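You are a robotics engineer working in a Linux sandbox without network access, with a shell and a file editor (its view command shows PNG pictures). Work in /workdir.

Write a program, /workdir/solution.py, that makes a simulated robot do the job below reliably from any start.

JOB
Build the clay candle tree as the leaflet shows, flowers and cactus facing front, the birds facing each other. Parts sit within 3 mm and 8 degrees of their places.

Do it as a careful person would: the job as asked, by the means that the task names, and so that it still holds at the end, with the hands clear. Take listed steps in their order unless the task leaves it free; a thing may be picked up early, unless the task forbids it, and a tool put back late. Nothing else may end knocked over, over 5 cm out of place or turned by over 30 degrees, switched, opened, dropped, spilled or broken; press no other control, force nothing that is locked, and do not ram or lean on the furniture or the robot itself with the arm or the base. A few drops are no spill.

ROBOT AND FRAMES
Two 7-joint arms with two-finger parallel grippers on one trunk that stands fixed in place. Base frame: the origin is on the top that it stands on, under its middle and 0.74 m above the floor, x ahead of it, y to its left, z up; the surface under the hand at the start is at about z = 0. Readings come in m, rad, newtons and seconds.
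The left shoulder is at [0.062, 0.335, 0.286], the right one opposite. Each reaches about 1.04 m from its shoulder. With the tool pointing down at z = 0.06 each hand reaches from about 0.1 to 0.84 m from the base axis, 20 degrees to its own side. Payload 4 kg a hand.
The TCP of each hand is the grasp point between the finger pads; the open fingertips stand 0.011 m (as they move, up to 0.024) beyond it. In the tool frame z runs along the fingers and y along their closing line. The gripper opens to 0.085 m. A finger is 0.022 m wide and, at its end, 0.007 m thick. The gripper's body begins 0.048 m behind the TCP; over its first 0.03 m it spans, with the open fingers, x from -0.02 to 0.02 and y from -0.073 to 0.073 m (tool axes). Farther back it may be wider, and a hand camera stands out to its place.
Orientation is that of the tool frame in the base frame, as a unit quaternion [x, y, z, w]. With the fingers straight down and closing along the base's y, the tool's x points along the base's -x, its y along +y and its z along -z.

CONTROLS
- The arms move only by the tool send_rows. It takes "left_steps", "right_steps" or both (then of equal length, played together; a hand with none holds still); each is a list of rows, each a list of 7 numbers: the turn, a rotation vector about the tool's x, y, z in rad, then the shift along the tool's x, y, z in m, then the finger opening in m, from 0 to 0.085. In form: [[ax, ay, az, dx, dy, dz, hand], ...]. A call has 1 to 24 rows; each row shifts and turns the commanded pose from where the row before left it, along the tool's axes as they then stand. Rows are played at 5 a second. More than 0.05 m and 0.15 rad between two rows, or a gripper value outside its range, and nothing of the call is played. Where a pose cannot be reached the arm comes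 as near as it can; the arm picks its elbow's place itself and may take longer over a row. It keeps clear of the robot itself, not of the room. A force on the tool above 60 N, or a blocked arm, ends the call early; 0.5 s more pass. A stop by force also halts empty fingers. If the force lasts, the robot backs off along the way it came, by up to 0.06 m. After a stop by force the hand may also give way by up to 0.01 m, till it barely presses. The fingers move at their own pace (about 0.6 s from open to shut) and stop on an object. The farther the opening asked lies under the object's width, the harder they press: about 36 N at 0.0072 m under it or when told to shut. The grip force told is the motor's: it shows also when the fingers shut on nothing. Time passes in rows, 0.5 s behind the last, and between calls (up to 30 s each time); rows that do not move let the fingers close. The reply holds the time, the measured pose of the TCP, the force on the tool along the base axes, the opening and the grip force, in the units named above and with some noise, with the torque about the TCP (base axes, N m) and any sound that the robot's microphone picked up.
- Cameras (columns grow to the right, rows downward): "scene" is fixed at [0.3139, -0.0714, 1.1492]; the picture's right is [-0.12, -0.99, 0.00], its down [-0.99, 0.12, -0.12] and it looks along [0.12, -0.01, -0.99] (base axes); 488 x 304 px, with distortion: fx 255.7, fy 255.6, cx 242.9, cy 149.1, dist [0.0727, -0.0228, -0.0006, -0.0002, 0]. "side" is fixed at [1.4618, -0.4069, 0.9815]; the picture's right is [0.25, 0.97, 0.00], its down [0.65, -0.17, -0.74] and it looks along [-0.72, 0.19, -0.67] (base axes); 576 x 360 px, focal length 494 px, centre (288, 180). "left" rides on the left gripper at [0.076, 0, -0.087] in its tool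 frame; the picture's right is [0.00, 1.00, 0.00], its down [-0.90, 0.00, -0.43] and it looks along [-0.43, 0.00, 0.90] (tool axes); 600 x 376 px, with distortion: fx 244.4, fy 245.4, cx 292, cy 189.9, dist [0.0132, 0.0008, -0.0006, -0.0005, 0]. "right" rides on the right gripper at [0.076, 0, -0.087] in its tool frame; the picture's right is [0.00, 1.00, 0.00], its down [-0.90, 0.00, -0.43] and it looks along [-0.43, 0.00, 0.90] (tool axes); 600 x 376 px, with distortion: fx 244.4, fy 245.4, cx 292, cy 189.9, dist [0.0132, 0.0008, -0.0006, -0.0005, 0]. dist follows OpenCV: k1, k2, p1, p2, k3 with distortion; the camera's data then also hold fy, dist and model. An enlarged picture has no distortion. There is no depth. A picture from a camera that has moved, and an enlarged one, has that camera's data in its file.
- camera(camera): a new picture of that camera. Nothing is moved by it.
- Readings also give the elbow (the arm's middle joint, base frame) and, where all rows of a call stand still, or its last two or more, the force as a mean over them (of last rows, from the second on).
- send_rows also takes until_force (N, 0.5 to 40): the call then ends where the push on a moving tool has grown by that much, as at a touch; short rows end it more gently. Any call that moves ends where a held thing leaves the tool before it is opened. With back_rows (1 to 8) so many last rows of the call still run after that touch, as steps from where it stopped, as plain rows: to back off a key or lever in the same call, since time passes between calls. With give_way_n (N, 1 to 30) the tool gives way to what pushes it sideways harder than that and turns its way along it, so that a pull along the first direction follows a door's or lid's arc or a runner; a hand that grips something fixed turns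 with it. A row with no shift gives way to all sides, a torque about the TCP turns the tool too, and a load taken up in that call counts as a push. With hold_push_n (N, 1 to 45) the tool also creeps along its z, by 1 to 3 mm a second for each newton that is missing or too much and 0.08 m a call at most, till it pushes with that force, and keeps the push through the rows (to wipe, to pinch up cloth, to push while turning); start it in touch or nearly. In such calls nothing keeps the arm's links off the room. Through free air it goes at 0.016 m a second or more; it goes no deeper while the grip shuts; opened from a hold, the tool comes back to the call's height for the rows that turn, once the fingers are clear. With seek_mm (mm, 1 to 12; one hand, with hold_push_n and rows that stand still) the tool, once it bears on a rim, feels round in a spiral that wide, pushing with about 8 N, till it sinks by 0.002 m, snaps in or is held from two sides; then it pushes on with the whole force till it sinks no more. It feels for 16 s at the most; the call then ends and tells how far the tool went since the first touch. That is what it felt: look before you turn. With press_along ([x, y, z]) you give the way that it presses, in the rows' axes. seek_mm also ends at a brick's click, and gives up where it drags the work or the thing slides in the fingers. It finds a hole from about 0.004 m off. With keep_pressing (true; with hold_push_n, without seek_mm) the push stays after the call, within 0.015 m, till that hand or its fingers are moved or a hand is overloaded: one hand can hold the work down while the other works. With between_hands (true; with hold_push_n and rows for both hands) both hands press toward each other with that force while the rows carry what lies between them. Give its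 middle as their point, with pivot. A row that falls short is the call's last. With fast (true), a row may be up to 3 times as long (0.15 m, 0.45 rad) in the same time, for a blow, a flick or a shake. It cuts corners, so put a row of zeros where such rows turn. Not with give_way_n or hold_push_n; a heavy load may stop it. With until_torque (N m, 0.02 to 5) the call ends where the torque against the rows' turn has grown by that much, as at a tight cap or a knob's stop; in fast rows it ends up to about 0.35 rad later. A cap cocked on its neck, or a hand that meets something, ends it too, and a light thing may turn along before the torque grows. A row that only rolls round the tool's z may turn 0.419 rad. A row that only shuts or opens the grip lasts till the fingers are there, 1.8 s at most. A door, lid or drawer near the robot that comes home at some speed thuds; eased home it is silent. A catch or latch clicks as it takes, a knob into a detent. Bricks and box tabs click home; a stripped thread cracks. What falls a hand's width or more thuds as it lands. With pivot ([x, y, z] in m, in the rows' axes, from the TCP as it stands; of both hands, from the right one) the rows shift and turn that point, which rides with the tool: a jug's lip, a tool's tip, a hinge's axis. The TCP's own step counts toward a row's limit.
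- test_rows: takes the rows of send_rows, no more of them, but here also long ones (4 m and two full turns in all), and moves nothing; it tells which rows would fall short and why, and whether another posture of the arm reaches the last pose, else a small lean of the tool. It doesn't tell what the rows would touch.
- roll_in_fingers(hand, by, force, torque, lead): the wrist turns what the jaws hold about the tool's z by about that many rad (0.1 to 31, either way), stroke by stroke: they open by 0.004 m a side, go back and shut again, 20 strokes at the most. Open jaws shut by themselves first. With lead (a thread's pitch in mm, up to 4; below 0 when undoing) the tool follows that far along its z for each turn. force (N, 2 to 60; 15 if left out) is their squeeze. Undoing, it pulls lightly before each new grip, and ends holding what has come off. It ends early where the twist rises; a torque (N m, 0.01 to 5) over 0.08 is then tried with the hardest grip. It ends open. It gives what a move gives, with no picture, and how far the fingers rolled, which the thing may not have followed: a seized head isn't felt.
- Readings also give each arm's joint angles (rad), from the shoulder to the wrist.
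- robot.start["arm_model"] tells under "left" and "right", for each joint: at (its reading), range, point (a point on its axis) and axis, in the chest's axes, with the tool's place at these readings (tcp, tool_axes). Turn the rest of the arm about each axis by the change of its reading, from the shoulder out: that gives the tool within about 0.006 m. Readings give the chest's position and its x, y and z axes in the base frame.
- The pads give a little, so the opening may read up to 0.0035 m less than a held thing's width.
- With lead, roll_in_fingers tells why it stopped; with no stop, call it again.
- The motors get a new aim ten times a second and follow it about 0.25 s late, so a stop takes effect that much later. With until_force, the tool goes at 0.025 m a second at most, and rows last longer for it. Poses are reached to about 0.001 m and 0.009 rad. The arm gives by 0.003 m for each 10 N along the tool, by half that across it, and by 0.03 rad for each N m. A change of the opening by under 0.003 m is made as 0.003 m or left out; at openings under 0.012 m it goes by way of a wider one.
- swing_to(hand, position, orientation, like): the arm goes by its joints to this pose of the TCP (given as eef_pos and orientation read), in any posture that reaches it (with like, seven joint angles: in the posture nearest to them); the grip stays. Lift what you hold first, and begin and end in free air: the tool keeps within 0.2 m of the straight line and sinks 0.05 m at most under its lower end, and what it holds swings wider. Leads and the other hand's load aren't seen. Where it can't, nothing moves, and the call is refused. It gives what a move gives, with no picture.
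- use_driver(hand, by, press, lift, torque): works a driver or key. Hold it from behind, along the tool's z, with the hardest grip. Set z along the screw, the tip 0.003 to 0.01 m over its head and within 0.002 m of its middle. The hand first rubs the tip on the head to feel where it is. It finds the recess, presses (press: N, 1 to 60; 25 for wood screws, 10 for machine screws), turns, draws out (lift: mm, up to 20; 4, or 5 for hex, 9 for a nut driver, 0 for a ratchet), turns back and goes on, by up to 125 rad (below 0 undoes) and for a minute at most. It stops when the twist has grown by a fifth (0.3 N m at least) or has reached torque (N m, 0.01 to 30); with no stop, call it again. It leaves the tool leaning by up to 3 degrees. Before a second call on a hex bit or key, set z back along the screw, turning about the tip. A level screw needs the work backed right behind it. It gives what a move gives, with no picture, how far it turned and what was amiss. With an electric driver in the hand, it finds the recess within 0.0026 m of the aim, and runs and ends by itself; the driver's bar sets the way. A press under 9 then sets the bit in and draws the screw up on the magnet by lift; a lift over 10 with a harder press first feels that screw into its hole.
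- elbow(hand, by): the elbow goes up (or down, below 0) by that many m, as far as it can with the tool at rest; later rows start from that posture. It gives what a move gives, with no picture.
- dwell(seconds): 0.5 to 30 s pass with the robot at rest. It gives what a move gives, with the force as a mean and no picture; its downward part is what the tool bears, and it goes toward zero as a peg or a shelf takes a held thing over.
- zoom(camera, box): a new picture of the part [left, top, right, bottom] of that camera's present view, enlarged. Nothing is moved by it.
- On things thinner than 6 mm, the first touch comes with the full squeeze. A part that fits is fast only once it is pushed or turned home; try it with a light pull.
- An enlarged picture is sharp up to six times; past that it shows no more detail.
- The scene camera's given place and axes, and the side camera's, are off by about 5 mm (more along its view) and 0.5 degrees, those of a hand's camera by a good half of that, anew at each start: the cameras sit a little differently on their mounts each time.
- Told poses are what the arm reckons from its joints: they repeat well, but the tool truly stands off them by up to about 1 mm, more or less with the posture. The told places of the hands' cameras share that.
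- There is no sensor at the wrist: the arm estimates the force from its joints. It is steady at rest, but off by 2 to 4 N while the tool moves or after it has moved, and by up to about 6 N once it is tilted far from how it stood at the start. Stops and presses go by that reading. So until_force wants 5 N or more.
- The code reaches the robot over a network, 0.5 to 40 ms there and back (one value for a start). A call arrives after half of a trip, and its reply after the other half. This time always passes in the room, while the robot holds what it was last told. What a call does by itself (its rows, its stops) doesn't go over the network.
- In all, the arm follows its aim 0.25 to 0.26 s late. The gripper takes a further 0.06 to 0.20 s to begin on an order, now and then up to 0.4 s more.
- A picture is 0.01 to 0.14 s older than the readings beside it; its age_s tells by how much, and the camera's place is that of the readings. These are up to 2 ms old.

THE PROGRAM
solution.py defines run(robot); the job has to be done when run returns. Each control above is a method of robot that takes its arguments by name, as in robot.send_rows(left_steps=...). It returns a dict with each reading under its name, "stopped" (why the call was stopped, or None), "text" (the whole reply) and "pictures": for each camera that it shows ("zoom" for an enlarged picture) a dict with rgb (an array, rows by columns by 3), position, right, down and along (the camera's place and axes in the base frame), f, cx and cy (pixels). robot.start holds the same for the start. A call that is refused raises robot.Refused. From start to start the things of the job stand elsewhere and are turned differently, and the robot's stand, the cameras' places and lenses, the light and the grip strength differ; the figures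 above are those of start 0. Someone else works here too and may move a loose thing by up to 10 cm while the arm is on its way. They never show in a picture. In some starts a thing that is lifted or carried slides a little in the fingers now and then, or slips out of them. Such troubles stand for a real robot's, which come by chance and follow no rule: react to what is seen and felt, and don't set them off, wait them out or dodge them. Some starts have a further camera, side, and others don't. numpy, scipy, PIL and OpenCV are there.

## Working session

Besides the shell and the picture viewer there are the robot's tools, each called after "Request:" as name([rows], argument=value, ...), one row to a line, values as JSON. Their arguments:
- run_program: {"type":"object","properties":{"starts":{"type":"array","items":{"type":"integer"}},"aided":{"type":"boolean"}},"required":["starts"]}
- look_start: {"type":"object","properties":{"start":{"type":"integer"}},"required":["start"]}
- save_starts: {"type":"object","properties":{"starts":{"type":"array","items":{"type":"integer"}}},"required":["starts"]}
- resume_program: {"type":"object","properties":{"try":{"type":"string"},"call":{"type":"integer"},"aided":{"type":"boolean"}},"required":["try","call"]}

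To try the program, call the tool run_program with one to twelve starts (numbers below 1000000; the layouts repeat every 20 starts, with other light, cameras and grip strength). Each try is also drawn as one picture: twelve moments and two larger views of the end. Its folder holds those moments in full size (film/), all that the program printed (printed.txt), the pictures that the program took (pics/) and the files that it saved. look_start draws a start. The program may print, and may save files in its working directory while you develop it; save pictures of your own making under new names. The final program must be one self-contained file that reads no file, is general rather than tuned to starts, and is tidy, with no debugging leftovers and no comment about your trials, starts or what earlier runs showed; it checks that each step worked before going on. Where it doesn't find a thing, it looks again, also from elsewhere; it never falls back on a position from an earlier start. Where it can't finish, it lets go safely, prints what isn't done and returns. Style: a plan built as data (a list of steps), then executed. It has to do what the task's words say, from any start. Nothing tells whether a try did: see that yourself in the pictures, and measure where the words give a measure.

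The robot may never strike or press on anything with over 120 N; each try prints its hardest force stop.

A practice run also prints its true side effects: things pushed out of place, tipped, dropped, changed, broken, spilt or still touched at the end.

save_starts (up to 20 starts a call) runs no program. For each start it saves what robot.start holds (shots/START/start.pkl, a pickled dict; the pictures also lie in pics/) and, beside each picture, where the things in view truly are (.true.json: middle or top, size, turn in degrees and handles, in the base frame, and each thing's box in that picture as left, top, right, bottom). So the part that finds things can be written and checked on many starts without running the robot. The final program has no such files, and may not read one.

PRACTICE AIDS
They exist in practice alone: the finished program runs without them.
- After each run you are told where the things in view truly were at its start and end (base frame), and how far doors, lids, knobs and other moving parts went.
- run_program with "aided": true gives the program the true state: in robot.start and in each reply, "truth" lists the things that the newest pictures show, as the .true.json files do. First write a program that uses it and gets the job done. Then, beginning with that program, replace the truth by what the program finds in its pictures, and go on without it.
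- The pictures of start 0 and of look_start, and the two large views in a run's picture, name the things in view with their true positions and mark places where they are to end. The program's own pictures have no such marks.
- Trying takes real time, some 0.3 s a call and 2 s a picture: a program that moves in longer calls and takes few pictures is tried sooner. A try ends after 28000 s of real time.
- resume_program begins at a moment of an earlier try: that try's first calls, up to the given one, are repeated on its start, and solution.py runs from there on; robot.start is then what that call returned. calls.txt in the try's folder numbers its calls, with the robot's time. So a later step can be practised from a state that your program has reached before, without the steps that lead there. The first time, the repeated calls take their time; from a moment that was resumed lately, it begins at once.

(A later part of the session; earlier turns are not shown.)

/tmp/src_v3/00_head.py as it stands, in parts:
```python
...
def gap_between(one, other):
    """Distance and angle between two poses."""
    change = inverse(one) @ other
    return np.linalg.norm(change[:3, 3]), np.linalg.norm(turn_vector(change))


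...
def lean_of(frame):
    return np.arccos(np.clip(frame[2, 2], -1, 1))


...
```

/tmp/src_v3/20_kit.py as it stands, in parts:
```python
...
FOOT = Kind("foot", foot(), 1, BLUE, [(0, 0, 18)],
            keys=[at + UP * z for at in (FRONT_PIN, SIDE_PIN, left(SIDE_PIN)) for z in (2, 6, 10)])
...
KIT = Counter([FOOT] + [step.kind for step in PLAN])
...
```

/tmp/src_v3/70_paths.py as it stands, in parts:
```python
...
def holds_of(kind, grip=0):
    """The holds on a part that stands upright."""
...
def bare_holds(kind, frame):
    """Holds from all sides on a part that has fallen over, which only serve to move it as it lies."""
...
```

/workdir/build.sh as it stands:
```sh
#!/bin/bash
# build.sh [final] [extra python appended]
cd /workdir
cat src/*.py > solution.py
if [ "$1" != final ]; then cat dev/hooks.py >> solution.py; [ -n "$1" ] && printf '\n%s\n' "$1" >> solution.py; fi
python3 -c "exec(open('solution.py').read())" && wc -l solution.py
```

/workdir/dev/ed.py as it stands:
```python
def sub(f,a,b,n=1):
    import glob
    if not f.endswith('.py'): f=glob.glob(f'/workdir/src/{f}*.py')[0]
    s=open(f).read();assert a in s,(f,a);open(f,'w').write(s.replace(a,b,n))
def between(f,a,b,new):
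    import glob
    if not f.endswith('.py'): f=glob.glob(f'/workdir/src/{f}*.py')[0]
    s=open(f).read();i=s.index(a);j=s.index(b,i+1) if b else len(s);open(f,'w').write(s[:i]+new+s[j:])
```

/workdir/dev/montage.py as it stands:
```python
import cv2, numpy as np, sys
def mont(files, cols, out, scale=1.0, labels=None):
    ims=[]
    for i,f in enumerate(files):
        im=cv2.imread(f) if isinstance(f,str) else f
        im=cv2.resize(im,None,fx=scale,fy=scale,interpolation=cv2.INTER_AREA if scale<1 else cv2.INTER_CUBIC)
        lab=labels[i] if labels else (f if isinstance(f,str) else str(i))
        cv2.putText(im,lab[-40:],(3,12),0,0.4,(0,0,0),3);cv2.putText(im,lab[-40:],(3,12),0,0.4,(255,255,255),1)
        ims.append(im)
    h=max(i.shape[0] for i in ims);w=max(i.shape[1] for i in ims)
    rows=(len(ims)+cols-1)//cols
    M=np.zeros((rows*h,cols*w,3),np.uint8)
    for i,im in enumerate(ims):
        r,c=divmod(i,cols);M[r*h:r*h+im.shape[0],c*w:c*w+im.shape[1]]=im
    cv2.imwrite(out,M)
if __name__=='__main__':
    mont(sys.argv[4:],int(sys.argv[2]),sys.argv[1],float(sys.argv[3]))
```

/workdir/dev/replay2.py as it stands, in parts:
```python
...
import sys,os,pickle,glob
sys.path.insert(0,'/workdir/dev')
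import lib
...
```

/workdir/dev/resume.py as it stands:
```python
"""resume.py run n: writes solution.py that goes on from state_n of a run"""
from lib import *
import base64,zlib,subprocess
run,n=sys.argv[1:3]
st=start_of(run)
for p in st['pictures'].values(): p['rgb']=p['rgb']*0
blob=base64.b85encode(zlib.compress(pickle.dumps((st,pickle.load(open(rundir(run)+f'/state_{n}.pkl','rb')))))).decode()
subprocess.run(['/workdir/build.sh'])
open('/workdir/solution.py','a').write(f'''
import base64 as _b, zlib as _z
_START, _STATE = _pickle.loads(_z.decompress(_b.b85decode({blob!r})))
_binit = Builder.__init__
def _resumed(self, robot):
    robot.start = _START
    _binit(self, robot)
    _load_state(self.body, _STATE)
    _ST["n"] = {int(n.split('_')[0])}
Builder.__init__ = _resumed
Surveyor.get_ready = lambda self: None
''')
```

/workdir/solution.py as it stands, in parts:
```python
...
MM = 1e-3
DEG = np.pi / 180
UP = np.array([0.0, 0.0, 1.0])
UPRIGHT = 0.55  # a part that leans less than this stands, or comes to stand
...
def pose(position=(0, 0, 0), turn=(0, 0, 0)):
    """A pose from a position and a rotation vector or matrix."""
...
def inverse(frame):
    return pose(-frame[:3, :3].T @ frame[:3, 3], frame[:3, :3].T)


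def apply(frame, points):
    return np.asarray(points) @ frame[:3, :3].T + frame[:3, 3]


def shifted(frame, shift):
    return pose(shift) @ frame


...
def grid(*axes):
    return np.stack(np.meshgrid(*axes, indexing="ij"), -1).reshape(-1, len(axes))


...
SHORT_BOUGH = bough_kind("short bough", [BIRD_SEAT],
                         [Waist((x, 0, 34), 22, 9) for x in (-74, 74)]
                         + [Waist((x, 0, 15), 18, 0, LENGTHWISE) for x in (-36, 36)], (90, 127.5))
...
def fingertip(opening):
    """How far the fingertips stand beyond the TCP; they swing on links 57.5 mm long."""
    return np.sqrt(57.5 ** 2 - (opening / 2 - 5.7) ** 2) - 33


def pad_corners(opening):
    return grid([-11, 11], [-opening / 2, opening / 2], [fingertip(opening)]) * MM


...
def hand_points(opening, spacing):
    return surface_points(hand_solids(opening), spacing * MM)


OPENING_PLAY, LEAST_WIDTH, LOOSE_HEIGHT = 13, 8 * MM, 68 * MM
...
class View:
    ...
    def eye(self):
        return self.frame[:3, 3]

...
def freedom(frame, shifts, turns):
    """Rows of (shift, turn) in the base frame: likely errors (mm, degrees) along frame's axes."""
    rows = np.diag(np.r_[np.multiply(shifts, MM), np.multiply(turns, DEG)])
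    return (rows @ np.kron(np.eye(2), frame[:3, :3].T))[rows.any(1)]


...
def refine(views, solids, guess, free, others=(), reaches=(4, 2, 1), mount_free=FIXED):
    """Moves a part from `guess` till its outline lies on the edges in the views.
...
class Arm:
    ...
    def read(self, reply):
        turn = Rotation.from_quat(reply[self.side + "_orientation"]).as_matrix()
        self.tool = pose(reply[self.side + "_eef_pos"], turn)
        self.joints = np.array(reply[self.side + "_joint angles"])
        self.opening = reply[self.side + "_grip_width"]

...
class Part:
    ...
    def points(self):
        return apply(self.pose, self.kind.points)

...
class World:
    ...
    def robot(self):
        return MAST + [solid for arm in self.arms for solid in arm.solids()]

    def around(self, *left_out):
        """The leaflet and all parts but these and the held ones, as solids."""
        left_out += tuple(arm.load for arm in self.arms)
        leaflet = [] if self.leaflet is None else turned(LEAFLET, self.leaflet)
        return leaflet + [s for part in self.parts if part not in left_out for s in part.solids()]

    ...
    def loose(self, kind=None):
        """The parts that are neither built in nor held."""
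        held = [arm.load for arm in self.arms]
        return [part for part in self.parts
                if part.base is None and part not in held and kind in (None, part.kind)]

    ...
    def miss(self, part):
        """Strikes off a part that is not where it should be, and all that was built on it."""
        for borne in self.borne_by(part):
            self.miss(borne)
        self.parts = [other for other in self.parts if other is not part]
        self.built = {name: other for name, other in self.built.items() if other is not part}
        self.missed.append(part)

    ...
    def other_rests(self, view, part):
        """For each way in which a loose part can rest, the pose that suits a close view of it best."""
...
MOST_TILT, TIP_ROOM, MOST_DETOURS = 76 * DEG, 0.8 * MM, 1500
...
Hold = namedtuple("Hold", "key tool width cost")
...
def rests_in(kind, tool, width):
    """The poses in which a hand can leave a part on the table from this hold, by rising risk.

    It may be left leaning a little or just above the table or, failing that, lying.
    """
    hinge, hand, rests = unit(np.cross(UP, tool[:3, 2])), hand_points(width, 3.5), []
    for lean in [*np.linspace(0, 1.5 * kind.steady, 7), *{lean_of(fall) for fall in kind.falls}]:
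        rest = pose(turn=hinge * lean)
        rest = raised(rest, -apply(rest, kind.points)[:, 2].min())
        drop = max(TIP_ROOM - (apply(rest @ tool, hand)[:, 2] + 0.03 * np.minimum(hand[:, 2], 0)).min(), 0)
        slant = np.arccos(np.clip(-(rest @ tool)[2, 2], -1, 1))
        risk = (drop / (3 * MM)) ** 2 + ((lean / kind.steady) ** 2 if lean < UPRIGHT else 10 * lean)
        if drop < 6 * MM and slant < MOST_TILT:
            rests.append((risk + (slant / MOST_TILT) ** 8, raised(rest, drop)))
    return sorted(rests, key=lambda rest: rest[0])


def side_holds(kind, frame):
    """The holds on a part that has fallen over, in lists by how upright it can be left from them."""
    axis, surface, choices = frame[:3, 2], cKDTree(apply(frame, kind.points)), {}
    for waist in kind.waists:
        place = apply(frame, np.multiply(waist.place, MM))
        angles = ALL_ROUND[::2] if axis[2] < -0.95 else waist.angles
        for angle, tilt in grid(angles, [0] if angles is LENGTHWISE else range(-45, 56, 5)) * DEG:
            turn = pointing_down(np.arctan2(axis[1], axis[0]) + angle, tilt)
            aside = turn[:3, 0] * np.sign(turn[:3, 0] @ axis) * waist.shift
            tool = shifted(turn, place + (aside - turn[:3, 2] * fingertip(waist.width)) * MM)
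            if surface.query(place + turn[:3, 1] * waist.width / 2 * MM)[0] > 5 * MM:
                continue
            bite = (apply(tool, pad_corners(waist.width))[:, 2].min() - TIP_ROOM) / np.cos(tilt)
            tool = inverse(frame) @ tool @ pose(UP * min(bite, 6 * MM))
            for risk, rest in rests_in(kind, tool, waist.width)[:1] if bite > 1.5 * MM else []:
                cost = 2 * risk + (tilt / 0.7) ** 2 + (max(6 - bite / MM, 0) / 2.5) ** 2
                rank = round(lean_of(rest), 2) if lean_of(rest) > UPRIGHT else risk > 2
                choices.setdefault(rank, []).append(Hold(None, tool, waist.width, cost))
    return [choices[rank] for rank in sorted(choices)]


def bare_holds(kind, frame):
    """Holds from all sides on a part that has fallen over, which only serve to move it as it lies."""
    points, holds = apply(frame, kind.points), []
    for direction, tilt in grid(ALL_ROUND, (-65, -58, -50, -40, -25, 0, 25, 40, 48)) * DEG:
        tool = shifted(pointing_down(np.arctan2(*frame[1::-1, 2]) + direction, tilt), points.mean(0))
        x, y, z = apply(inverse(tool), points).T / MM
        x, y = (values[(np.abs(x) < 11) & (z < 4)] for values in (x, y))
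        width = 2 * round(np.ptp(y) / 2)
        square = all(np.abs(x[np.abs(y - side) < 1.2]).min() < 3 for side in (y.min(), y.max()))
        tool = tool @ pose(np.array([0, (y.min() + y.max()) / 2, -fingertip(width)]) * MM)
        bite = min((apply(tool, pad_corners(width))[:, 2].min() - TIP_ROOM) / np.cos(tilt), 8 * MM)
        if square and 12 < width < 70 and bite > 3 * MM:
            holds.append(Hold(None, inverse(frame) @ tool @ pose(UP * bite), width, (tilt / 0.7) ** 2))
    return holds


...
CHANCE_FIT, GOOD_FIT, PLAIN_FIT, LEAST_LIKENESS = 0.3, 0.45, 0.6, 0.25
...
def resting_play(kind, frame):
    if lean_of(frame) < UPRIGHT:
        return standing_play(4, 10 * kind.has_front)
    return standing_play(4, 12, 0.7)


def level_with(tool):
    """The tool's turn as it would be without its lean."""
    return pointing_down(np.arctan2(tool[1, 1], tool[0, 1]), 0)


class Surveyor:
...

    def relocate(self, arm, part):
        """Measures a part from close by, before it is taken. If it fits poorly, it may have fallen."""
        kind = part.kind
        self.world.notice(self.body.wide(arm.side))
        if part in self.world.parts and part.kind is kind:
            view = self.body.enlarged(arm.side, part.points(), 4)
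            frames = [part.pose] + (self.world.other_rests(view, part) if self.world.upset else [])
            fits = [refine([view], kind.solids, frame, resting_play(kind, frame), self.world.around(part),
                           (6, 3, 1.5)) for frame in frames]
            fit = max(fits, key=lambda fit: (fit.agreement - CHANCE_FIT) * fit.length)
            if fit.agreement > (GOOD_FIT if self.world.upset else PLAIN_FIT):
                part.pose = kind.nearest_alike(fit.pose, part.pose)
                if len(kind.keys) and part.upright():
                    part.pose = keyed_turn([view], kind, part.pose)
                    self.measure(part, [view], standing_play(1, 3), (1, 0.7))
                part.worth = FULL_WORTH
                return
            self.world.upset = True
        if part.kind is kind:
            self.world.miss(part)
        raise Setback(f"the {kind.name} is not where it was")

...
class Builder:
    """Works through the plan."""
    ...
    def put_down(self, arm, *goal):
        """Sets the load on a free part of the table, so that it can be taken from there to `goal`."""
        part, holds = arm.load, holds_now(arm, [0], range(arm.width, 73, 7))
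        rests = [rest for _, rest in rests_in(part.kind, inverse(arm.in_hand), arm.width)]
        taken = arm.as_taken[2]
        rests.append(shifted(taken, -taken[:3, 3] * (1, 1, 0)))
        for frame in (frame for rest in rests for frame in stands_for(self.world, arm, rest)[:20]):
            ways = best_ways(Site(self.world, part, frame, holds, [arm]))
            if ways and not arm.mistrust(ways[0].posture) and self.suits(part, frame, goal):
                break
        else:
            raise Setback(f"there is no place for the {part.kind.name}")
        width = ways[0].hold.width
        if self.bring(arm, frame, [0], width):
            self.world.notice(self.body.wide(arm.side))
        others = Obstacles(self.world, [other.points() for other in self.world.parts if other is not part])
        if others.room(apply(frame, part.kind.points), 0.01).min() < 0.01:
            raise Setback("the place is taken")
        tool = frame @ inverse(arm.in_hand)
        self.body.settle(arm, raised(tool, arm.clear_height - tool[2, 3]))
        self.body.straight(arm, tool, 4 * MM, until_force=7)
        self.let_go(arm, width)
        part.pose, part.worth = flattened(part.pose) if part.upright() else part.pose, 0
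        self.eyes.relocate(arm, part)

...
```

```bash
cd /workdir && cat > /tmp/p1.py <<'E'
import sys;sys.path.insert(0,'/workdir/dev')
from ed import *
sub('70','''        if drop < 6 * MM and slant < MOST_TILT:
''','''        flat = lean < UPRIGHT or apply(rest, kind.points)[:, 2].mean() < 0.03
        if flat and drop < 6 * MM and slant < MOST_TILT:
''')
sub('70','''def side_holds(kind, frame):
''','''def rest_like(kind, frame, tool, width):
    """The pose in which a hand leaves a part on the table as it leaned in `frame`, or flatter."""
    hand = apply(tool, np.r_[hand_points(width, 3.5), hand_points(width + OPENING_PLAY, 3.5)])
    turns = grid(*[range(-40, 41, 5)] * 2, [0])
    leans = Rotation.from_rotvec(turns * DEG).as_matrix() @ frame[:3, :3]
    heights = kind.points @ leans[:, 2].T
    lowest = np.minimum(heights.min(0), (hand @ leans[:, 2].T).min(0) - TIP_ROOM)
    best = (heights.mean(0) - lowest + 0.3 * MM * np.linalg.norm(turns, axis=1)).argmin()
    return pose(-UP * lowest[best], leans[best])


def side_holds(kind, frame):
''')
sub('70','''        square = all(np.abs(x[np.abs(y - side) < 1.2]).min() < 3 for side in (y.min(), y.max()))
        tool = tool @ pose(np.array([0, (y.min() + y.max()) / 2, -fingertip(width)]) * MM)
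        bite = min((apply(tool, pad_corners(width))[:, 2].min() - TIP_ROOM) / np.cos(tilt), 8 * MM)
        if square and 12 < width < 70 and bite > 3 * MM:
            holds.append(Hold(None, inverse(frame) @ tool @ pose(UP * bite), width, (tilt / 0.7) ** 2))
''','''        square = all(np.abs(x[np.abs(y - side) < 1.2]).min() < 3 for side in (y.min(), y.max()))
        if square and 12 < width < 70:
            tool = tool @ pose(np.array([0, (y.min() + y.max()) / 2, -fingertip(width)]) * MM)
            bite = min((apply(tool, pad_corners(width))[:, 2].min() - TIP_ROOM) / np.cos(tilt), 8 * MM)
            if bite > 3 * MM:
                holds.append(Hold(None, inverse(frame) @ tool @ pose(UP * bite), width, (tilt / 0.7) ** 2))
''')
sub('90','''        taken = arm.as_taken[2]
        rests.append(shifted(taken, -taken[:3, 3] * (1, 1, 0)))
''','''        rests.append(rest_like(part.kind, arm.as_taken[2], inverse(arm.in_hand), arm.width))
''')
sub('85','''def level_with(tool):
''','''def merit_of(fit):
    return (fit.agreement - CHANCE_FIT) * fit.length


def fit_askew(view, kind, frames, others):
    """Fits a part that rests on another thing or over the table's edge, from leans about these poses."""
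    play, fits = freedom(np.eye(4), (6, 6, 8), (15, 15, 10)), []
    for frame, turn in itertools.product(frames, grid(*[(-25, 0, 25)] * 2, [0]) * DEG):
        middle = apply(frame, kind.points.mean(0))
        guess = pose(middle, turn) @ shifted(frame, -middle)
        fits.append(refine([view], kind.solids, guess, play, others, (14, 10, 6, 3, 1.5)))
    return max(fits, key=merit_of)


def level_with(tool):
''')
sub('85','''    def relocate(self, arm, part):
''','''    def fit_loose(self, view, part):
        """Fits a loose part as it stands or, once parts may have fallen, in any way that it can lie."""
        kind, others = part.kind, self.world.around(part)
        frames = [part.pose] + (self.world.other_rests(view, part) if self.world.upset else [])
        fits = [refine([view], kind.solids, frame, resting_play(kind, frame), others, (6, 3, 1.5))
                for frame in frames]
        best = max(fits, key=merit_of)
        if self.world.upset and best.agreement < PLAIN_FIT:
            askew = fit_askew(view, kind, [fit.pose for fit in fits], others)
            if askew.agreement > max(best.agreement, 0.4) + 0.15:
                return askew
        return best

    def relocate(self, arm, part):
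''')
between('85','''            frames = [part.pose] + (self.world.other_rests(view, part) if self.world.upset else [])
            fits = [refine([view], kind.solids, frame, resting_play(kind, frame), self.world.around(part),''','''            if fit.agreement > (GOOD_FIT if self.world.upset''','''            fit = self.fit_loose(view, part)
''')
E
./py /tmp/p1.py && ./build.sh final && ./py dev/lint.py; diff dev/final_v3.txt solution.py; cat dev/state.py | head -5; ls runs/031_start129 runs/032_start129; tail -30 runs/032_start129/solution.py | cut -c1-200
```

```text
2439 solution.py
undefined []
unused ['run']
unread attrs []
unknown attrs ['astype']
long 0 lines 2439
1450c1450,1451
<         if drop < 6 * MM and slant < MOST_TILT:
---
>         flat = lean < UPRIGHT or apply(rest, kind.points)[:, 2].mean() < 0.03
>         if flat and drop < 6 * MM and slant < MOST_TILT:
1454a1456,1466
> def rest_like(kind, frame, tool, width):
>     """The pose in which a hand leaves a part on the table as it leaned in `frame`, or flatter."""
>     hand = apply(tool, np.r_[hand_points(width, 3.5), hand_points(width + OPENING_PLAY, 3.5)])
>     turns = grid(*[range(-40, 41, 5)] * 2, [0])
>     leans = Rotation.from_rotvec(turns * DEG).as_matrix() @ frame[:3, :3]
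>     heights = kind.points @ leans[:, 2].T
>     lowest = np.minimum(heights.min(0), (hand @ leans[:, 2].T).min(0) - TIP_ROOM)
>     best = (heights.mean(0) - lowest + 0.3 * MM * np.linalg.norm(turns, axis=1)).argmin()
>     return pose(-UP * lowest[best], leans[best])
> 
> 
1485,1488c1497,1501
<         tool = tool @ pose(np.array([0, (y.min() + y.max()) / 2, -fingertip(width)]) * MM)
<         bite = min((apply(tool, pad_corners(width))[:, 2].min() - TIP_ROOM) / np.cos(tilt), 8 * MM)
<         if square and 12 < width < 70 and bite > 3 * MM:
<             holds.append(Hold(None, inverse(frame) @ tool @ pose(UP * bite), width, (tilt / 0.7) ** 2))
---
>         if square and 12 < width < 70:
>             tool = tool @ pose(np.array([0, (y.min() + y.max()) / 2, -fingertip(width)]) * MM)
>             bite = min((apply(tool, pad_corners(width))[:, 2].min() - TIP_ROOM) / np.cos(tilt), 8 * MM)
>             if bite > 3 * MM:
>                 holds.append(Hold(None, inverse(frame) @ tool @ pose(UP * bite), width, (tilt / 0.7) ** 2))
1830a1844,1857
> def merit_of(fit):
>     return (fit.agreement - CHANCE_FIT) * fit.length
> 
> 
> def fit_askew(view, kind, frames, others):
>     """Fits a part that rests on another thing or over the table's edge, from leans about these poses."""
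>     play, fits = freedom(np.eye(4), (6, 6, 8), (15, 15, 10)), []
>     for frame, turn in itertools.product(frames, grid(*[(-25, 0, 25)] * 2, [0]) * DEG):
>         middle = apply(frame, kind.points.mean(0))
>         guess = pose(middle, turn) @ shifted(frame, -middle)
>         fits.append(refine([view], kind.solids, guess, play, others, (14, 10, 6, 3, 1.5)))
>     return max(fits, key=merit_of)
> 
> 
1969a1997,2009
>     def fit_loose(self, view, part):
>         """Fits a loose part as it stands or, once parts may have fallen, in any way that it can lie."""
>         kind, others = part.kind, self.world.around(part)
>         frames = [part.pose] + (self.world.other_rests(view, part) if self.world.upset else [])
>         fits = [refine([view], kind.solids, frame, resting_play(kind, frame), others, (6, 3, 1.5))
>                 for frame in frames]
>         best = max(fits, key=merit_of)
>         if self.world.upset and best.agreement < PLAIN_FIT:
>             askew = fit_askew(view, kind, [fit.pose for fit in fits], others)
>             if askew.agreement > max(best.agreement, 0.4) + 0.15:
>                 return askew
>         return best
> 
1976,1979c2016
<             frames = [part.pose] + (self.world.other_rests(view, part) if self.world.upset else [])
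<             fits = [refine([view], kind.solids, frame, resting_play(kind, frame), self.world.around(part),
<                            (6, 3, 1.5)) for frame in frames]
<             fit = max(fits, key=lambda fit: (fit.agreement - CHANCE_FIT) * fit.length)
---
>             fit = self.fit_loose(view, part)
2188,2189c2225
<         taken = arm.as_taken[2]
<         rests.append(shifted(taken, -taken[:3, 3] * (1, 1, 0)))
---
>         rests.append(rest_like(part.kind, arm.as_taken[2], inverse(arm.in_hand), arm.width))

def _dump_state(body):
    w = body.world
    parts = list(w.parts) + [p for p in w.missed if p not in w.parts]
    def num(p): return None if p is None else parts.index(p) if p in parts else None
runs/031_start129:
calls.txt
film
film.png
fits.pkl
log.txt
ov_0023_?.jpg
ov_0023_foot.jpg
ov_0039_?.jpg
ov_0039_foot.jpg
ov_0043_cactus.jpg
ov_0047_cactus.jpg
ov_0052_foot.jpg
ov_0055_foot.jpg
ov_0061_cactus.jpg
ov_0066_pineapple.jpg
ov_0069_pineapple.jpg
ov_0073_pineapple.jpg
ov_0078_foot.jpg
ov_0081_foot.jpg
ov_0087_pineapple.jpg
ov_0092_pineapple.jpg
ov_0096_pineapple.jpg
ov_0102_foot.jpg
ov_0105_foot.jpg
ov_0111_pineapple.jpg
ov_0116_long_bough.jpg
ov_0120_long_bough.jpg
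ov_0125_foot.jpg
ov_0128_foot.jpg
ov_0136_long_bough.jpg
ov_0141_yellow_flower.jpg
ov_0145_yellow_flower.jpg
ov_0149_foot.jpg
ov_0149_long_bough.jpg
ov_0152_foot.jpg
ov_0152_long_bough.jpg
ov_0158_yellow_flower.jpg
ov_0164_yellow_flower.jpg
ov_0168_yellow_flower.jpg
ov_0172_foot.jpg
ov_0172_long_bough.jpg
ov_0175_foot.jpg
ov_0175_long_bough.jpg
ov_0181_yellow_flower.jpg
ov_0186_pink_flower.jpg
ov_0190_pink_flower.jpg
ov_0194_foot.jpg
ov_0194_long_bough.jpg
ov_0197_foot.jpg
ov_0197_long_bough.jpg
ov_0203_pink_flower.jpg
ov_0207_pink_flower.jpg
ov_0211_pink_flower.jpg
ov_0218_foot.jpg
ov_0218_long_bough.jpg
ov_0221_foot.jpg
ov_0221_long_bough.jpg
ov_0227_pink_flower.jpg
ov_0232_tall_bead.jpg
ov_0236_tall_bead.jpg
ov_0241_foot.jpg
ov_0244_foot.jpg
ov_0251_tall_bead.jpg
ov_0259_short_bough.jpg
ov_0263_short_bough.jpg
ov_0267_foot.jpg
ov_0270_foot.jpg
ov_0278_short_bough.jpg
ov_0283_short_bead.jpg
ov_0287_short_bead.jpg
ov_0293_foot.jpg
ov_0296_foot.jpg
ov_0303_short_bead.jpg
ov_0307_bird.jpg
ov_0311_bird.jpg
ov_0317_foot.jpg
ov_0317_short_bough.jpg
ov_0320_foot.jpg
ov_0320_short_bough.jpg
ov_0326_bird.jpg
ov_0330_bird.jpg
ov_0334_bird.jpg
ov_0338_foot.jpg
ov_0338_short_bough.jpg
ov_0341_foot.jpg
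ov_0341_short_bough.jpg
ov_0348_bird.jpg
ov_0354_cup.jpg
ov_0358_cup.jpg
ov_0363_foot.jpg
ov_0366_foot.jpg
ov_0372_cup.jpg
ov_0377_cup.jpg
ov_0381_cup.jpg
ov_0386_foot.jpg
ov_0386_long_bough.jpg
ov_0389_foot.jpg
ov_0389_long_bough.jpg
ov_0392_?.jpg
ov_0396_cup.jpg
ov_0399_cup.jpg
ov_0403_cup.jpg
ov_0407_foot.jpg
ov_0407_long_bough.jpg
ov_0410_foot.jpg
ov_0410_long_bough.jpg
ov_0413_?.jpg
ov_0418_cup.jpg
ov_0424_candle.jpg
ov_0428_candle.jpg
ov_0432_cup.jpg
ov_0432_foot.jpg
ov_0435_cup.jpg
ov_0435_foot.jpg
ov_0441_candle.jpg
ov_0444_candle.jpg
ov_0448_candle.jpg
ov_0452_cup.jpg
ov_0452_foot.jpg
ov_0452_long_bough.jpg
ov_0455_cup.jpg
ov_0455_foot.jpg
ov_0455_long_bough.jpg
ov_0458_?.jpg
ov_0462_candle.jpg
ov_0465_candle.jpg
ov_0469_candle.jpg
ov_0475_cup.jpg
ov_0475_foot.jpg
ov_0475_long_bough.jpg
ov_0478_cup.jpg
ov_0478_foot.jpg
ov_0478_long_bough.jpg
ov_0481_?.jpg
ov_0485_candle.jpg
ov_0487_bird.jpg
ov_0487_cactus.jpg
ov_0487_candle.jpg
ov_0487_cup.jpg
ov_0487_foot.jpg
ov_0487_long_bough.jpg
ov_0487_pineapple.jpg
ov_0487_pink_flower.jpg
ov_0487_short_bead.jpg
ov_0487_short_bough.jpg
ov_0487_tall_bead.jpg
ov_0487_yellow_flower.jpg
ov_0489_foot.jpg
ov_0489_long_bough.jpg
ov_0489_short_bough.jpg
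ov_0490_yellow_flower.jpg
ov_0491_pink_flower.jpg
pics
printed.txt
replies.pkl
solution.py
start.pkl
state_389.pkl

runs/032_start129:
calls.txt
film
film.png
fits.pkl
log.txt
ov_0396_cup.jpg
ov_0402_cup.jpg
ov_0406_cup.jpg
ov_0410_cup.jpg
ov_0421_cup.jpg
ov_0425_cup.jpg
ov_0429_cup.jpg
ov_0435_foot.jpg
ov_0435_long_bough.jpg
ov_0438_foot.jpg
ov_0438_long_bough.jpg
ov_0441_?.jpg
ov_0446_cup.jpg
ov_0451_candle.jpg
ov_0455_candle.jpg
ov_0459_cup.jpg
ov_0459_foot.jpg
ov_0462_cup.jpg
ov_0462_foot.jpg
ov_0468_candle.jpg
ov_0471_candle.jpg
ov_0475_candle.jpg
ov_0479_cup.jpg
ov_0479_foot.jpg
ov_0479_long_bough.jpg
ov_0482_cup.jpg
ov_0482_foot.jpg
ov_0482_long_bough.jpg
ov_0485_?.jpg
ov_0489_candle.jpg
ov_0493_candle.jpg
ov_0497_candle.jpg
ov_0503_cup.jpg
ov_0503_foot.jpg
ov_0503_long_bough.jpg
ov_0506_cup.jpg
ov_0506_foot.jpg
ov_0506_long_bough.jpg
ov_0509_?.jpg
ov_0513_candle.jpg
ov_0515_bird.jpg
ov_0515_cactus.jpg
ov_0515_candle.jpg
ov_0515_cup.jpg
ov_0515_foot.jpg
ov_0515_long_bough.jpg
ov_0515_pineapple.jpg
ov_0515_pink_flower.jpg
ov_0515_short_bead.jpg
ov_0515_short_bough.jpg
ov_0515_tall_bead.jpg
ov_0515_yellow_flower.jpg
ov_0517_cup.jpg
ov_0517_foot.jpg
ov_0517_long_bough.jpg
ov_0517_pink_flower.jpg
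ov_0517_short_bough.jpg
ov_0517_yellow_flower.jpg
ov_0521_cup.jpg
ov_0521_foot.jpg
ov_0521_long_bough.jpg
ov_0521_pink_flower.jpg
ov_0521_short_bough.jpg
ov_0521_yellow_flower.jpg
ov_0524_foot.jpg
ov_0524_long_bough.jpg
ov_0524_short_bough.jpg
ov_0525_pink_flower.jpg
ov_0526_pink_flower.jpg
ov_0527_cup.jpg
ov_0528_cup.jpg
ov_0534_cup.jpg
ov_0538_cup.jpg
ov_0542_cup.jpg
ov_0545_bird.jpg
ov_0545_cactus.jpg
ov_0545_candle.jpg
ov_0545_cup.jpg
ov_0545_foot.jpg
ov_0545_long_bough.jpg
ov_0545_pineapple.jpg
ov_0545_pink_flower.jpg
ov_0545_short_bead.jpg
ov_0545_short_bough.jpg
ov_0545_tall_bead.jpg
ov_0545_yellow_flower.jpg
ov_0548_foot.jpg
ov_0548_long_bough.jpg
ov_0548_short_bough.jpg
ov_0549_pineapple.jpg
pics
printed.txt
replies.pkl
solution.py
start.pkl
state_392.pkl
state_396.pkl
state_411_put.pkl
        a.__dict__.update(d)
        a.shunned, a.looks = list(a.shunned), list(a.looks)
        a.load = None if d["load"] is None else parts[d["load"]]
        if d["as_taken"]:
            (fr, fo, c, sz, rgb, g, rob), *rest = d["as_taken"]
            a.as_taken = (View(fr, fo, c, sz, rgb.astype(np.float32), g, [Solid(*q) for q in rob]), *rest)
    for k, (fr, fo, c, sz, g) in s["lenses"].items():
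        body.lenses[k] = View(fr, fo, c, sz, None, g)


_wrap(Body, "__init__", lambda s, *a: _ST.update(body=s))
_wrap(Setback, "__init__", lambda s, *a: _pickle.dump(_dump_state(_ST["body"]), open(f"state_{_ST['n']}.pkl", "wb")))
_wrap(Builder, "put_down", before=lambda s, *a: _pickle.dump(_dump_state(_ST["body"]), open(f"state_{_ST['n']}_put.pkl", "wb")))

import base64 as _b, zlib as _z
_START, _STATE = _pickle.loads(_z.decompress(_b.b85decode('c%1Cn2Y6Lg-Z<*ei>QbV%Luj+3xc4Cqs~TA4+=<8k+DG_2a*tykOV1;q9Y=D?8iPT$k@v;I5tE#_5vs%MHHo1rCGqnaQ8VUK|~OEzI(rW@Bew<$A|2)_FBKy_Fn5awCY{o?3<M~B-toYq
_binit = Builder.__init__
def _resumed(self, robot):
    robot.start = _START
    _binit(self, robot)
    _load_state(self.body, _STATE)
    _ST["n"] = 389
Builder.__init__ = _resumed
Surveyor.get_ready = lambda self: None
def _resumed2(self, robot):
    now = robot.start
    _resumed(self, robot)
    for a in self.arms:
        a.read(now); a.aim = a.tool; a.trail = [a.joints]; a.asked = min(a.opening, 0.085); a.porch = a.clear_height = None
Builder.__init__ = _resumed2
```

```bash
cd /workdir/dev && cat > t53.py <<'E'
from lib import *
for k in KIT:
    print(k.name,[ '%.0f:%.0f'%(lean_of(f)/DEG,apply(f,k.points)[:,2].mean()/MM) for f in k.falls])
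    if k is FOOT: continue
    for f in [np.eye(4)]+k.falls:
        hs=holds_of(k) if lean_of(f)<UPRIGHT else sum(side_holds(k,f),[])+bare_holds(k,f)
        t=time.time();out=[]
        for h in hs[::max(1,len(hs)//25)]:
            hand=apply(f@h.tool,hand_points(h.width+OPENING_PLAY,3.5))
            if hand[:,2].min()<0.5*MM: continue
            r=rest_like(k,f,h.tool,h.width);out.append((gap_between(pose(turn=r[:3,:3]),pose(turn=f[:3,:3]))[1]/DEG,(r[2,3]-f[2,3])/MM))
        out=np.array(out).reshape(-1,2)
        print('   lean %.0f holds %d'%(lean_of(f)/DEG,len(hs)),[len(c) for c in side_holds(k,f)] if lean_of(f)>UPRIGHT else '','turn max %.0f rise %.1f..%.1f'%(out[:,0].max(),out[:,1].min(),out[:,1].max()) if len(out) else '','%.2fs'%((time.time()-t)/max(len(out),1)))
E
../py t53.py; cd ..; ./build.sh
```

```text
foot []
cactus ['100:9']
   lean 0 holds 72  turn max 0 rise -0.0..-0.0 0.02s
   lean 100 holds 78 [12, 10, 42] turn max 0 rise 0.0..0.0 0.04s
pineapple ['85:12']
   lean 0 holds 288  turn max 0 rise -0.0..-0.0 0.02s
   lean 85 holds 138 [18, 2, 21] turn max 0 rise 0.0..0.0 0.03s
long bough ['90:19', '114:20']
   lean 0 holds 120  turn max 0 rise 0.4..0.4 0.02s
   lean 90 holds 71 [19, 2, 21] turn max 0 rise 0.0..0.0 0.04s
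   lean 114 holds 85 [8, 4, 24, 5] turn max 0 rise 0.0..0.0 0.03s
yellow flower ['99:9', '78:15']
   lean 0 holds 72  turn max 0 rise -0.0..-0.0 0.02s
   lean 99 holds 109 [15, 14, 56, 4] turn max 0 rise 0.0..0.0 0.03s
   lean 78 holds 130 [23, 13, 35, 1] turn max 0 rise 0.0..0.0 0.04s
pink flower ['99:9', '78:15']
   lean 0 holds 72  turn max 0 rise -0.0..-0.0 0.02s
   lean 99 holds 109 [15, 14, 56, 4] turn max 0 rise 0.0..0.0 0.02s
   lean 78 holds 130 [23, 13, 35, 1] turn max 0 rise 0.0..0.0 0.02s
tall bead ['90:19']
   lean 0 holds 288  turn max 0 rise -0.0..-0.0 0.02s
   lean 90 holds 173 [19, 2, 20] turn max 0 rise 0.0..0.0 0.03s
short bough ['90:19', '128:20']
   lean 0 holds 120  turn max 0 rise -0.0..-0.0 0.02s
   lean 90 holds 112 [40, 4, 44] turn max 0 rise 0.0..0.0 0.02s
   lean 128 holds 130 [44, 18] turn max 0 rise 0.0..0.0 0.02s
short bead ['90:19']
   lean 0 holds 288  turn max 0 rise -0.0..-0.0 0.02s
   lean 90 holds 191 [17, 3, 21] turn max 0 rise 0.0..0.0 0.02s
bird ['93:11', '93:11']
   lean 0 holds 24  turn max 0 rise -0.0..-0.0 0.02s
   lean 93 holds 80 [19, 11, 40] turn max 0 rise 0.0..0.0 0.03s
   lean 93 holds 82 [19, 11, 40] turn max 0 rise 0.0..0.0 0.02s
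cup ['60:18', '117:20', '180:16']
   lean 0 holds 288  turn max 0 rise -0.0..-0.0 0.02s
   lean 60 holds 179 [27, 3, 11, 1] turn max 0 rise 0.0..0.0 0.02s
   lean 117 holds 173 [5, 2, 16, 18, 1] turn max 0 rise 0.0..0.0 0.02s
   lean 180 holds 456 [24, 204, 12] turn max 0 rise 0.0..0.3 0.05s
candle ['90:9']
   lean 0 holds 288  turn max 0 rise -0.0..-0.0 0.03s
   lean 90 holds 42 [9, 2, 19] turn max 0 rise 0.0..0.0 0.02s
2670 solution.py
```

Request:
run_program(starts=[142])

```text
start 142: the program ran to its end; ended at 840 s after 541 calls; force stops 0; side effects: none; picture: runs/034_start142/film.png
truly, at the start (base frame, m): clay tree foot middle [0.299, -0.157, 0.103], turned -83.0 degrees; long bough middle [0.459, -0.088, 0.028], turned 138.0 degrees; tall bead middle [0.498, -0.242, 0.021], turned -145.0 degrees; short bough middle [0.749, -0.297, 0.025], turned 177.0 degrees; short bead middle [0.151, 0.277, 0.011], turned -14.0 degrees; clay cactus middle [0.328, 0.07, 0.029], turned 107.0 degrees; clay pineapple middle [0.115, 0.046, 0.027], turned -18.0 degrees; clay pineapple middle [0.023, 0.1, 0.027], turned -146.0 degrees; yellow clay flower middle [0.587, -0.238, 0.025], turned 135.0 degrees; yellow clay flower middle [0.08, -0.035, 0.025], turned 166.0 degrees; pink clay flower middle [0.416, -0.268, 0.025], turned 166.0 degrees; pink clay flower middle [0.287, 0.045, 0.025], turned 142.0 degrees; clay bird middle [0.591, -0.324, 0.023], turned 118.0 degrees; clay bird middle [0.196, 0.142, 0.023], turned 129.0 degrees; candle cup middle [0.386, -0.356, 0.018], turned -63.0 degrees; candle cup middle [0.113, -0.235, 0.018], turned -180.0 degrees
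truly, at the end (base frame, m): clay tree foot middle [0.342, -0.19, 0.103], turned -81.0 degrees; long bough middle [0.342, -0.19, 0.104], turned 98.0 degrees; tall bead middle [0.342, -0.19, 0.123], turned -83.0 degrees; short bough middle [0.342, -0.19, 0.169], turned -82.0 degrees; short bead middle [0.342, -0.19, 0.181], turned 7.0 degrees; clay cactus middle [0.282, -0.2, 0.052], turned 94.0 degrees; clay pineapple middle [0.293, -0.155, 0.05], turned -85.0 degrees; clay pineapple middle [0.306, -0.239, 0.05], turned 158.0 degrees; yellow clay flower middle [0.35, -0.246, 0.122], turned 98.0 degrees; yellow clay flower middle [0.335, -0.135, 0.122], turned 100.0 degrees; pink clay flower middle [0.356, -0.291, 0.128], turned 98.0 degrees; pink clay flower middle [0.328, -0.089, 0.128], turned 97.0 degrees; clay bird middle [0.354, -0.264, 0.203], turned 99.0 degrees; clay bird middle [0.332, -0.116, 0.203], turned -82.0 degrees; candle cup middle [0.342, -0.19, 0.21], turned -43.0 degrees; candle cup middle [0.322, -0.04, 0.138], turned -142.0 degrees
```

```bash
cd /workdir && grep -n "STEP\|SETBACK\|NOTE\|CALIB" runs/034_start142/log.txt | head -24 | cut -c1-150; cp runs/034_start142/solution.py /tmp/s34.py && ./py dev/replay2.py /tmp/s34.py 34.142 "short bough" 303 | tail -1 && cd dev && ../py resume.py 34.142 303 && cat >> ../solution.py <<'E'
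def _resumed2(self, robot):
    now = robot.start
    _resumed(self, robot)
    for a in self.arms:
        a.read(now); a.aim = a.tool; a.trail = [a.joints]; a.asked = min(a.opening, 0.085); a.porch = a.clear_height = None
    w = self.world
    w.miss(w.loose(SHORT_BOUGH)[0]); w.upset = True; w.tree_astray = True
Builder.__init__ = _resumed2
E
```

```text
23:  24   36.3 SETBACK the foot could not be measured
33:  39   61.9 CALIBRATED left [-2.6,-2.,3.9][-0.1,0.,0.2] [77.6,-3.4,-81.6]
47:  58   91.5 CALIBRATED right [1.,2.4,2.1][-0.4,0.3,-0.1] [74.4,0.3,-85.5]
49:  58   91.5 STEP cactus cpu 43
78:  81  131.2 NOTE review cactus
98:  96  160.8 STEP left pineapple cpu 63
125: 118  190.6 STEP right pineapple cpu 72
154: 140  234.1 STEP long bough cpu 91
184: 166  280.1 STEP left yellow flower cpu 100
216: 190  319.6 STEP right yellow flower cpu 108
248: 219  365.0 STEP left pink flower cpu 120
281: 244  397.8 STEP right pink flower cpu 127
312: 267  428.9 STEP tall bead cpu 135
342: 291  464.2 STEP short bough cpu 143
376: 322  511.6 STEP short bead cpu 152
405: 344  548.4 STEP left bird cpu 161
435: 367  575.7 STEP right bird cpu 167
465: 389  610.3 STEP top cup cpu 173
493: 412  645.0 STEP left cup cpu 185
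528: 440  688.4 STEP right cup cpu 197
559: 463  717.9 STEP top candle cpu 203
589: 486  753.0 STEP left candle cpu 212
622: 507  779.8 STEP right candle cpu 218
654: 528  807.3 NOTE review 19
34.142 541 ['state_24.pkl', 'state_303.pkl']
2670 solution.py
```

Request:
resume_program(try="033_start142", call=303)

```text
start 142: the program ran to its end; ended at 517 s after 0 calls; force stops 0; side effects: none; picture: runs/035_start142/film.png
truly, at the start (base frame, m): clay tree foot middle [0.299, -0.157, 0.103], turned -83.0 degrees; long bough middle [0.459, -0.088, 0.028], turned 138.0 degrees; tall bead middle [0.498, -0.242, 0.021], turned -145.0 degrees; short bough middle [0.749, -0.297, 0.025], turned 177.0 degrees; short bead middle [0.151, 0.277, 0.011], turned -14.0 degrees; clay cactus middle [0.328, 0.07, 0.029], turned 107.0 degrees; clay pineapple middle [0.115, 0.046, 0.027], turned -18.0 degrees; clay pineapple middle [0.023, 0.1, 0.027], turned -146.0 degrees; yellow clay flower middle [0.587, -0.238, 0.025], turned 135.0 degrees; yellow clay flower middle [0.08, -0.035, 0.025], turned 166.0 degrees; pink clay flower middle [0.416, -0.268, 0.025], turned 166.0 degrees; pink clay flower middle [0.287, 0.045, 0.025], turned 142.0 degrees; clay bird middle [0.591, -0.324, 0.023], turned 118.0 degrees; clay bird middle [0.196, 0.142, 0.023], turned 129.0 degrees; candle cup middle [0.386, -0.356, 0.018], turned -63.0 degrees; candle cup middle [0.113, -0.235, 0.018], turned -180.0 degrees
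truly, at the end (base frame, m): clay tree foot middle [0.299, -0.157, 0.103], turned -83.0 degrees; long bough middle [0.3, -0.156, 0.104], turned 97.0 degrees; tall bead middle [0.299, -0.157, 0.123], turned -175.0 degrees; short bough middle [0.586, -0.091, 0.008], turned -121.0 degrees; short bead middle [0.151, 0.277, 0.011], turned -14.0 degrees; clay cactus middle [0.239, -0.165, 0.052], turned 97.0 degrees; clay pineapple middle [0.251, -0.119, 0.05], turned 18.0 degrees; clay pineapple middle [0.261, -0.205, 0.05], turned 157.0 degrees; yellow clay flower middle [0.293, -0.101, 0.122], turned -82.0 degrees; yellow clay flower middle [0.306, -0.212, 0.122], turned -80.0 degrees; pink clay flower middle [0.312, -0.258, 0.128], turned 98.0 degrees; pink clay flower middle [0.287, -0.055, 0.128], turned 97.0 degrees; clay bird middle [0.591, -0.324, 0.023], turned 118.0 degrees; clay bird middle [0.196, 0.142, 0.023], turned 129.0 degrees; candle cup middle [0.386, -0.356, 0.018], turned -63.0 degrees; candle cup middle [0.113, -0.235, 0.018], turned -180.0 degrees
Traceback (most recent call last):
  File "solution.py", line 2622, in run
    _run(proxy)
    ~~~~^^^^^^^
  File "solution.py", line 2433, in run
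    builder = Builder(robot)
  File "solution.py", line 2688, in _resumed2
    w.miss(w.loose(SHORT_BOUGH)[0]); w.upset = True; w.tree_astray = True
           ~~~~~~~~~~~~~~~~~~~~^^^
IndexError: list index out of range
```

```bash
cd /workdir && sed -i 's/w.miss(w.loose(SHORT_BOUGH)\[0\]); /w.missed.append(Part(SHORT_BOUGH, pose((0.5, -0.15, 0.2)), 0.6)); /' solution.py && tail -3 solution.py | cut -c1-200
```

```text
    w = self.world
    w.missed.append(Part(SHORT_BOUGH, pose((0.5, -0.15, 0.2)), 0.6)); w.upset = True; w.tree_astray = True
Builder.__init__ = _resumed2
```

Request:
resume_program(try="033_start142", call=303)

```text
start 142: the program ran to its end; ended at 1034 s after 227 calls; force stops 0; side effects: none; picture: runs/036_start142/film.png
truly, at the start (base frame, m): clay tree foot middle [0.299, -0.157, 0.103], turned -83.0 degrees; long bough middle [0.459, -0.088, 0.028], turned 138.0 degrees; tall bead middle [0.498, -0.242, 0.021], turned -145.0 degrees; short bough middle [0.749, -0.297, 0.025], turned 177.0 degrees; short bead middle [0.151, 0.277, 0.011], turned -14.0 degrees; clay cactus middle [0.328, 0.07, 0.029], turned 107.0 degrees; clay pineapple middle [0.115, 0.046, 0.027], turned -18.0 degrees; clay pineapple middle [0.023, 0.1, 0.027], turned -146.0 degrees; yellow clay flower middle [0.587, -0.238, 0.025], turned 135.0 degrees; yellow clay flower middle [0.08, -0.035, 0.025], turned 166.0 degrees; pink clay flower middle [0.416, -0.268, 0.025], turned 166.0 degrees; pink clay flower middle [0.287, 0.045, 0.025], turned 142.0 degrees; clay bird middle [0.591, -0.324, 0.023], turned 118.0 degrees; clay bird middle [0.196, 0.142, 0.023], turned 129.0 degrees; candle cup middle [0.386, -0.356, 0.018], turned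 -63.0 degrees; candle cup middle [0.113, -0.235, 0.018], turned -180.0 degrees
truly, at the end (base frame, m): clay tree foot middle [0.299, -0.157, 0.103], turned -83.0 degrees; long bough middle [0.3, -0.156, 0.104], turned 97.0 degrees; tall bead middle [0.299, -0.157, 0.123], turned -175.0 degrees; short bough middle [0.564, -0.137, 0.016], turned -29.0 degrees; short bead middle [0.151, 0.277, 0.011], turned -14.0 degrees; clay cactus middle [0.239, -0.165, 0.052], turned 97.0 degrees; clay pineapple middle [0.251, -0.119, 0.05], turned 18.0 degrees; clay pineapple middle [0.261, -0.205, 0.05], turned 157.0 degrees; yellow clay flower middle [0.293, -0.101, 0.122], turned -82.0 degrees; yellow clay flower middle [0.306, -0.212, 0.122], turned -80.0 degrees; pink clay flower middle [0.312, -0.258, 0.128], turned 98.0 degrees; pink clay flower middle [0.287, -0.055, 0.128], turned 97.0 degrees; clay bird middle [0.591, -0.324, 0.023], turned 118.0 degrees; clay bird middle [0.196, 0.142, 0.023], turned 129.0 degrees; candle cup middle [0.386, -0.356, 0.018], turned -63.0 degrees; candle cup middle [0.113, -0.235, 0.018], turned -180.0 degrees
```

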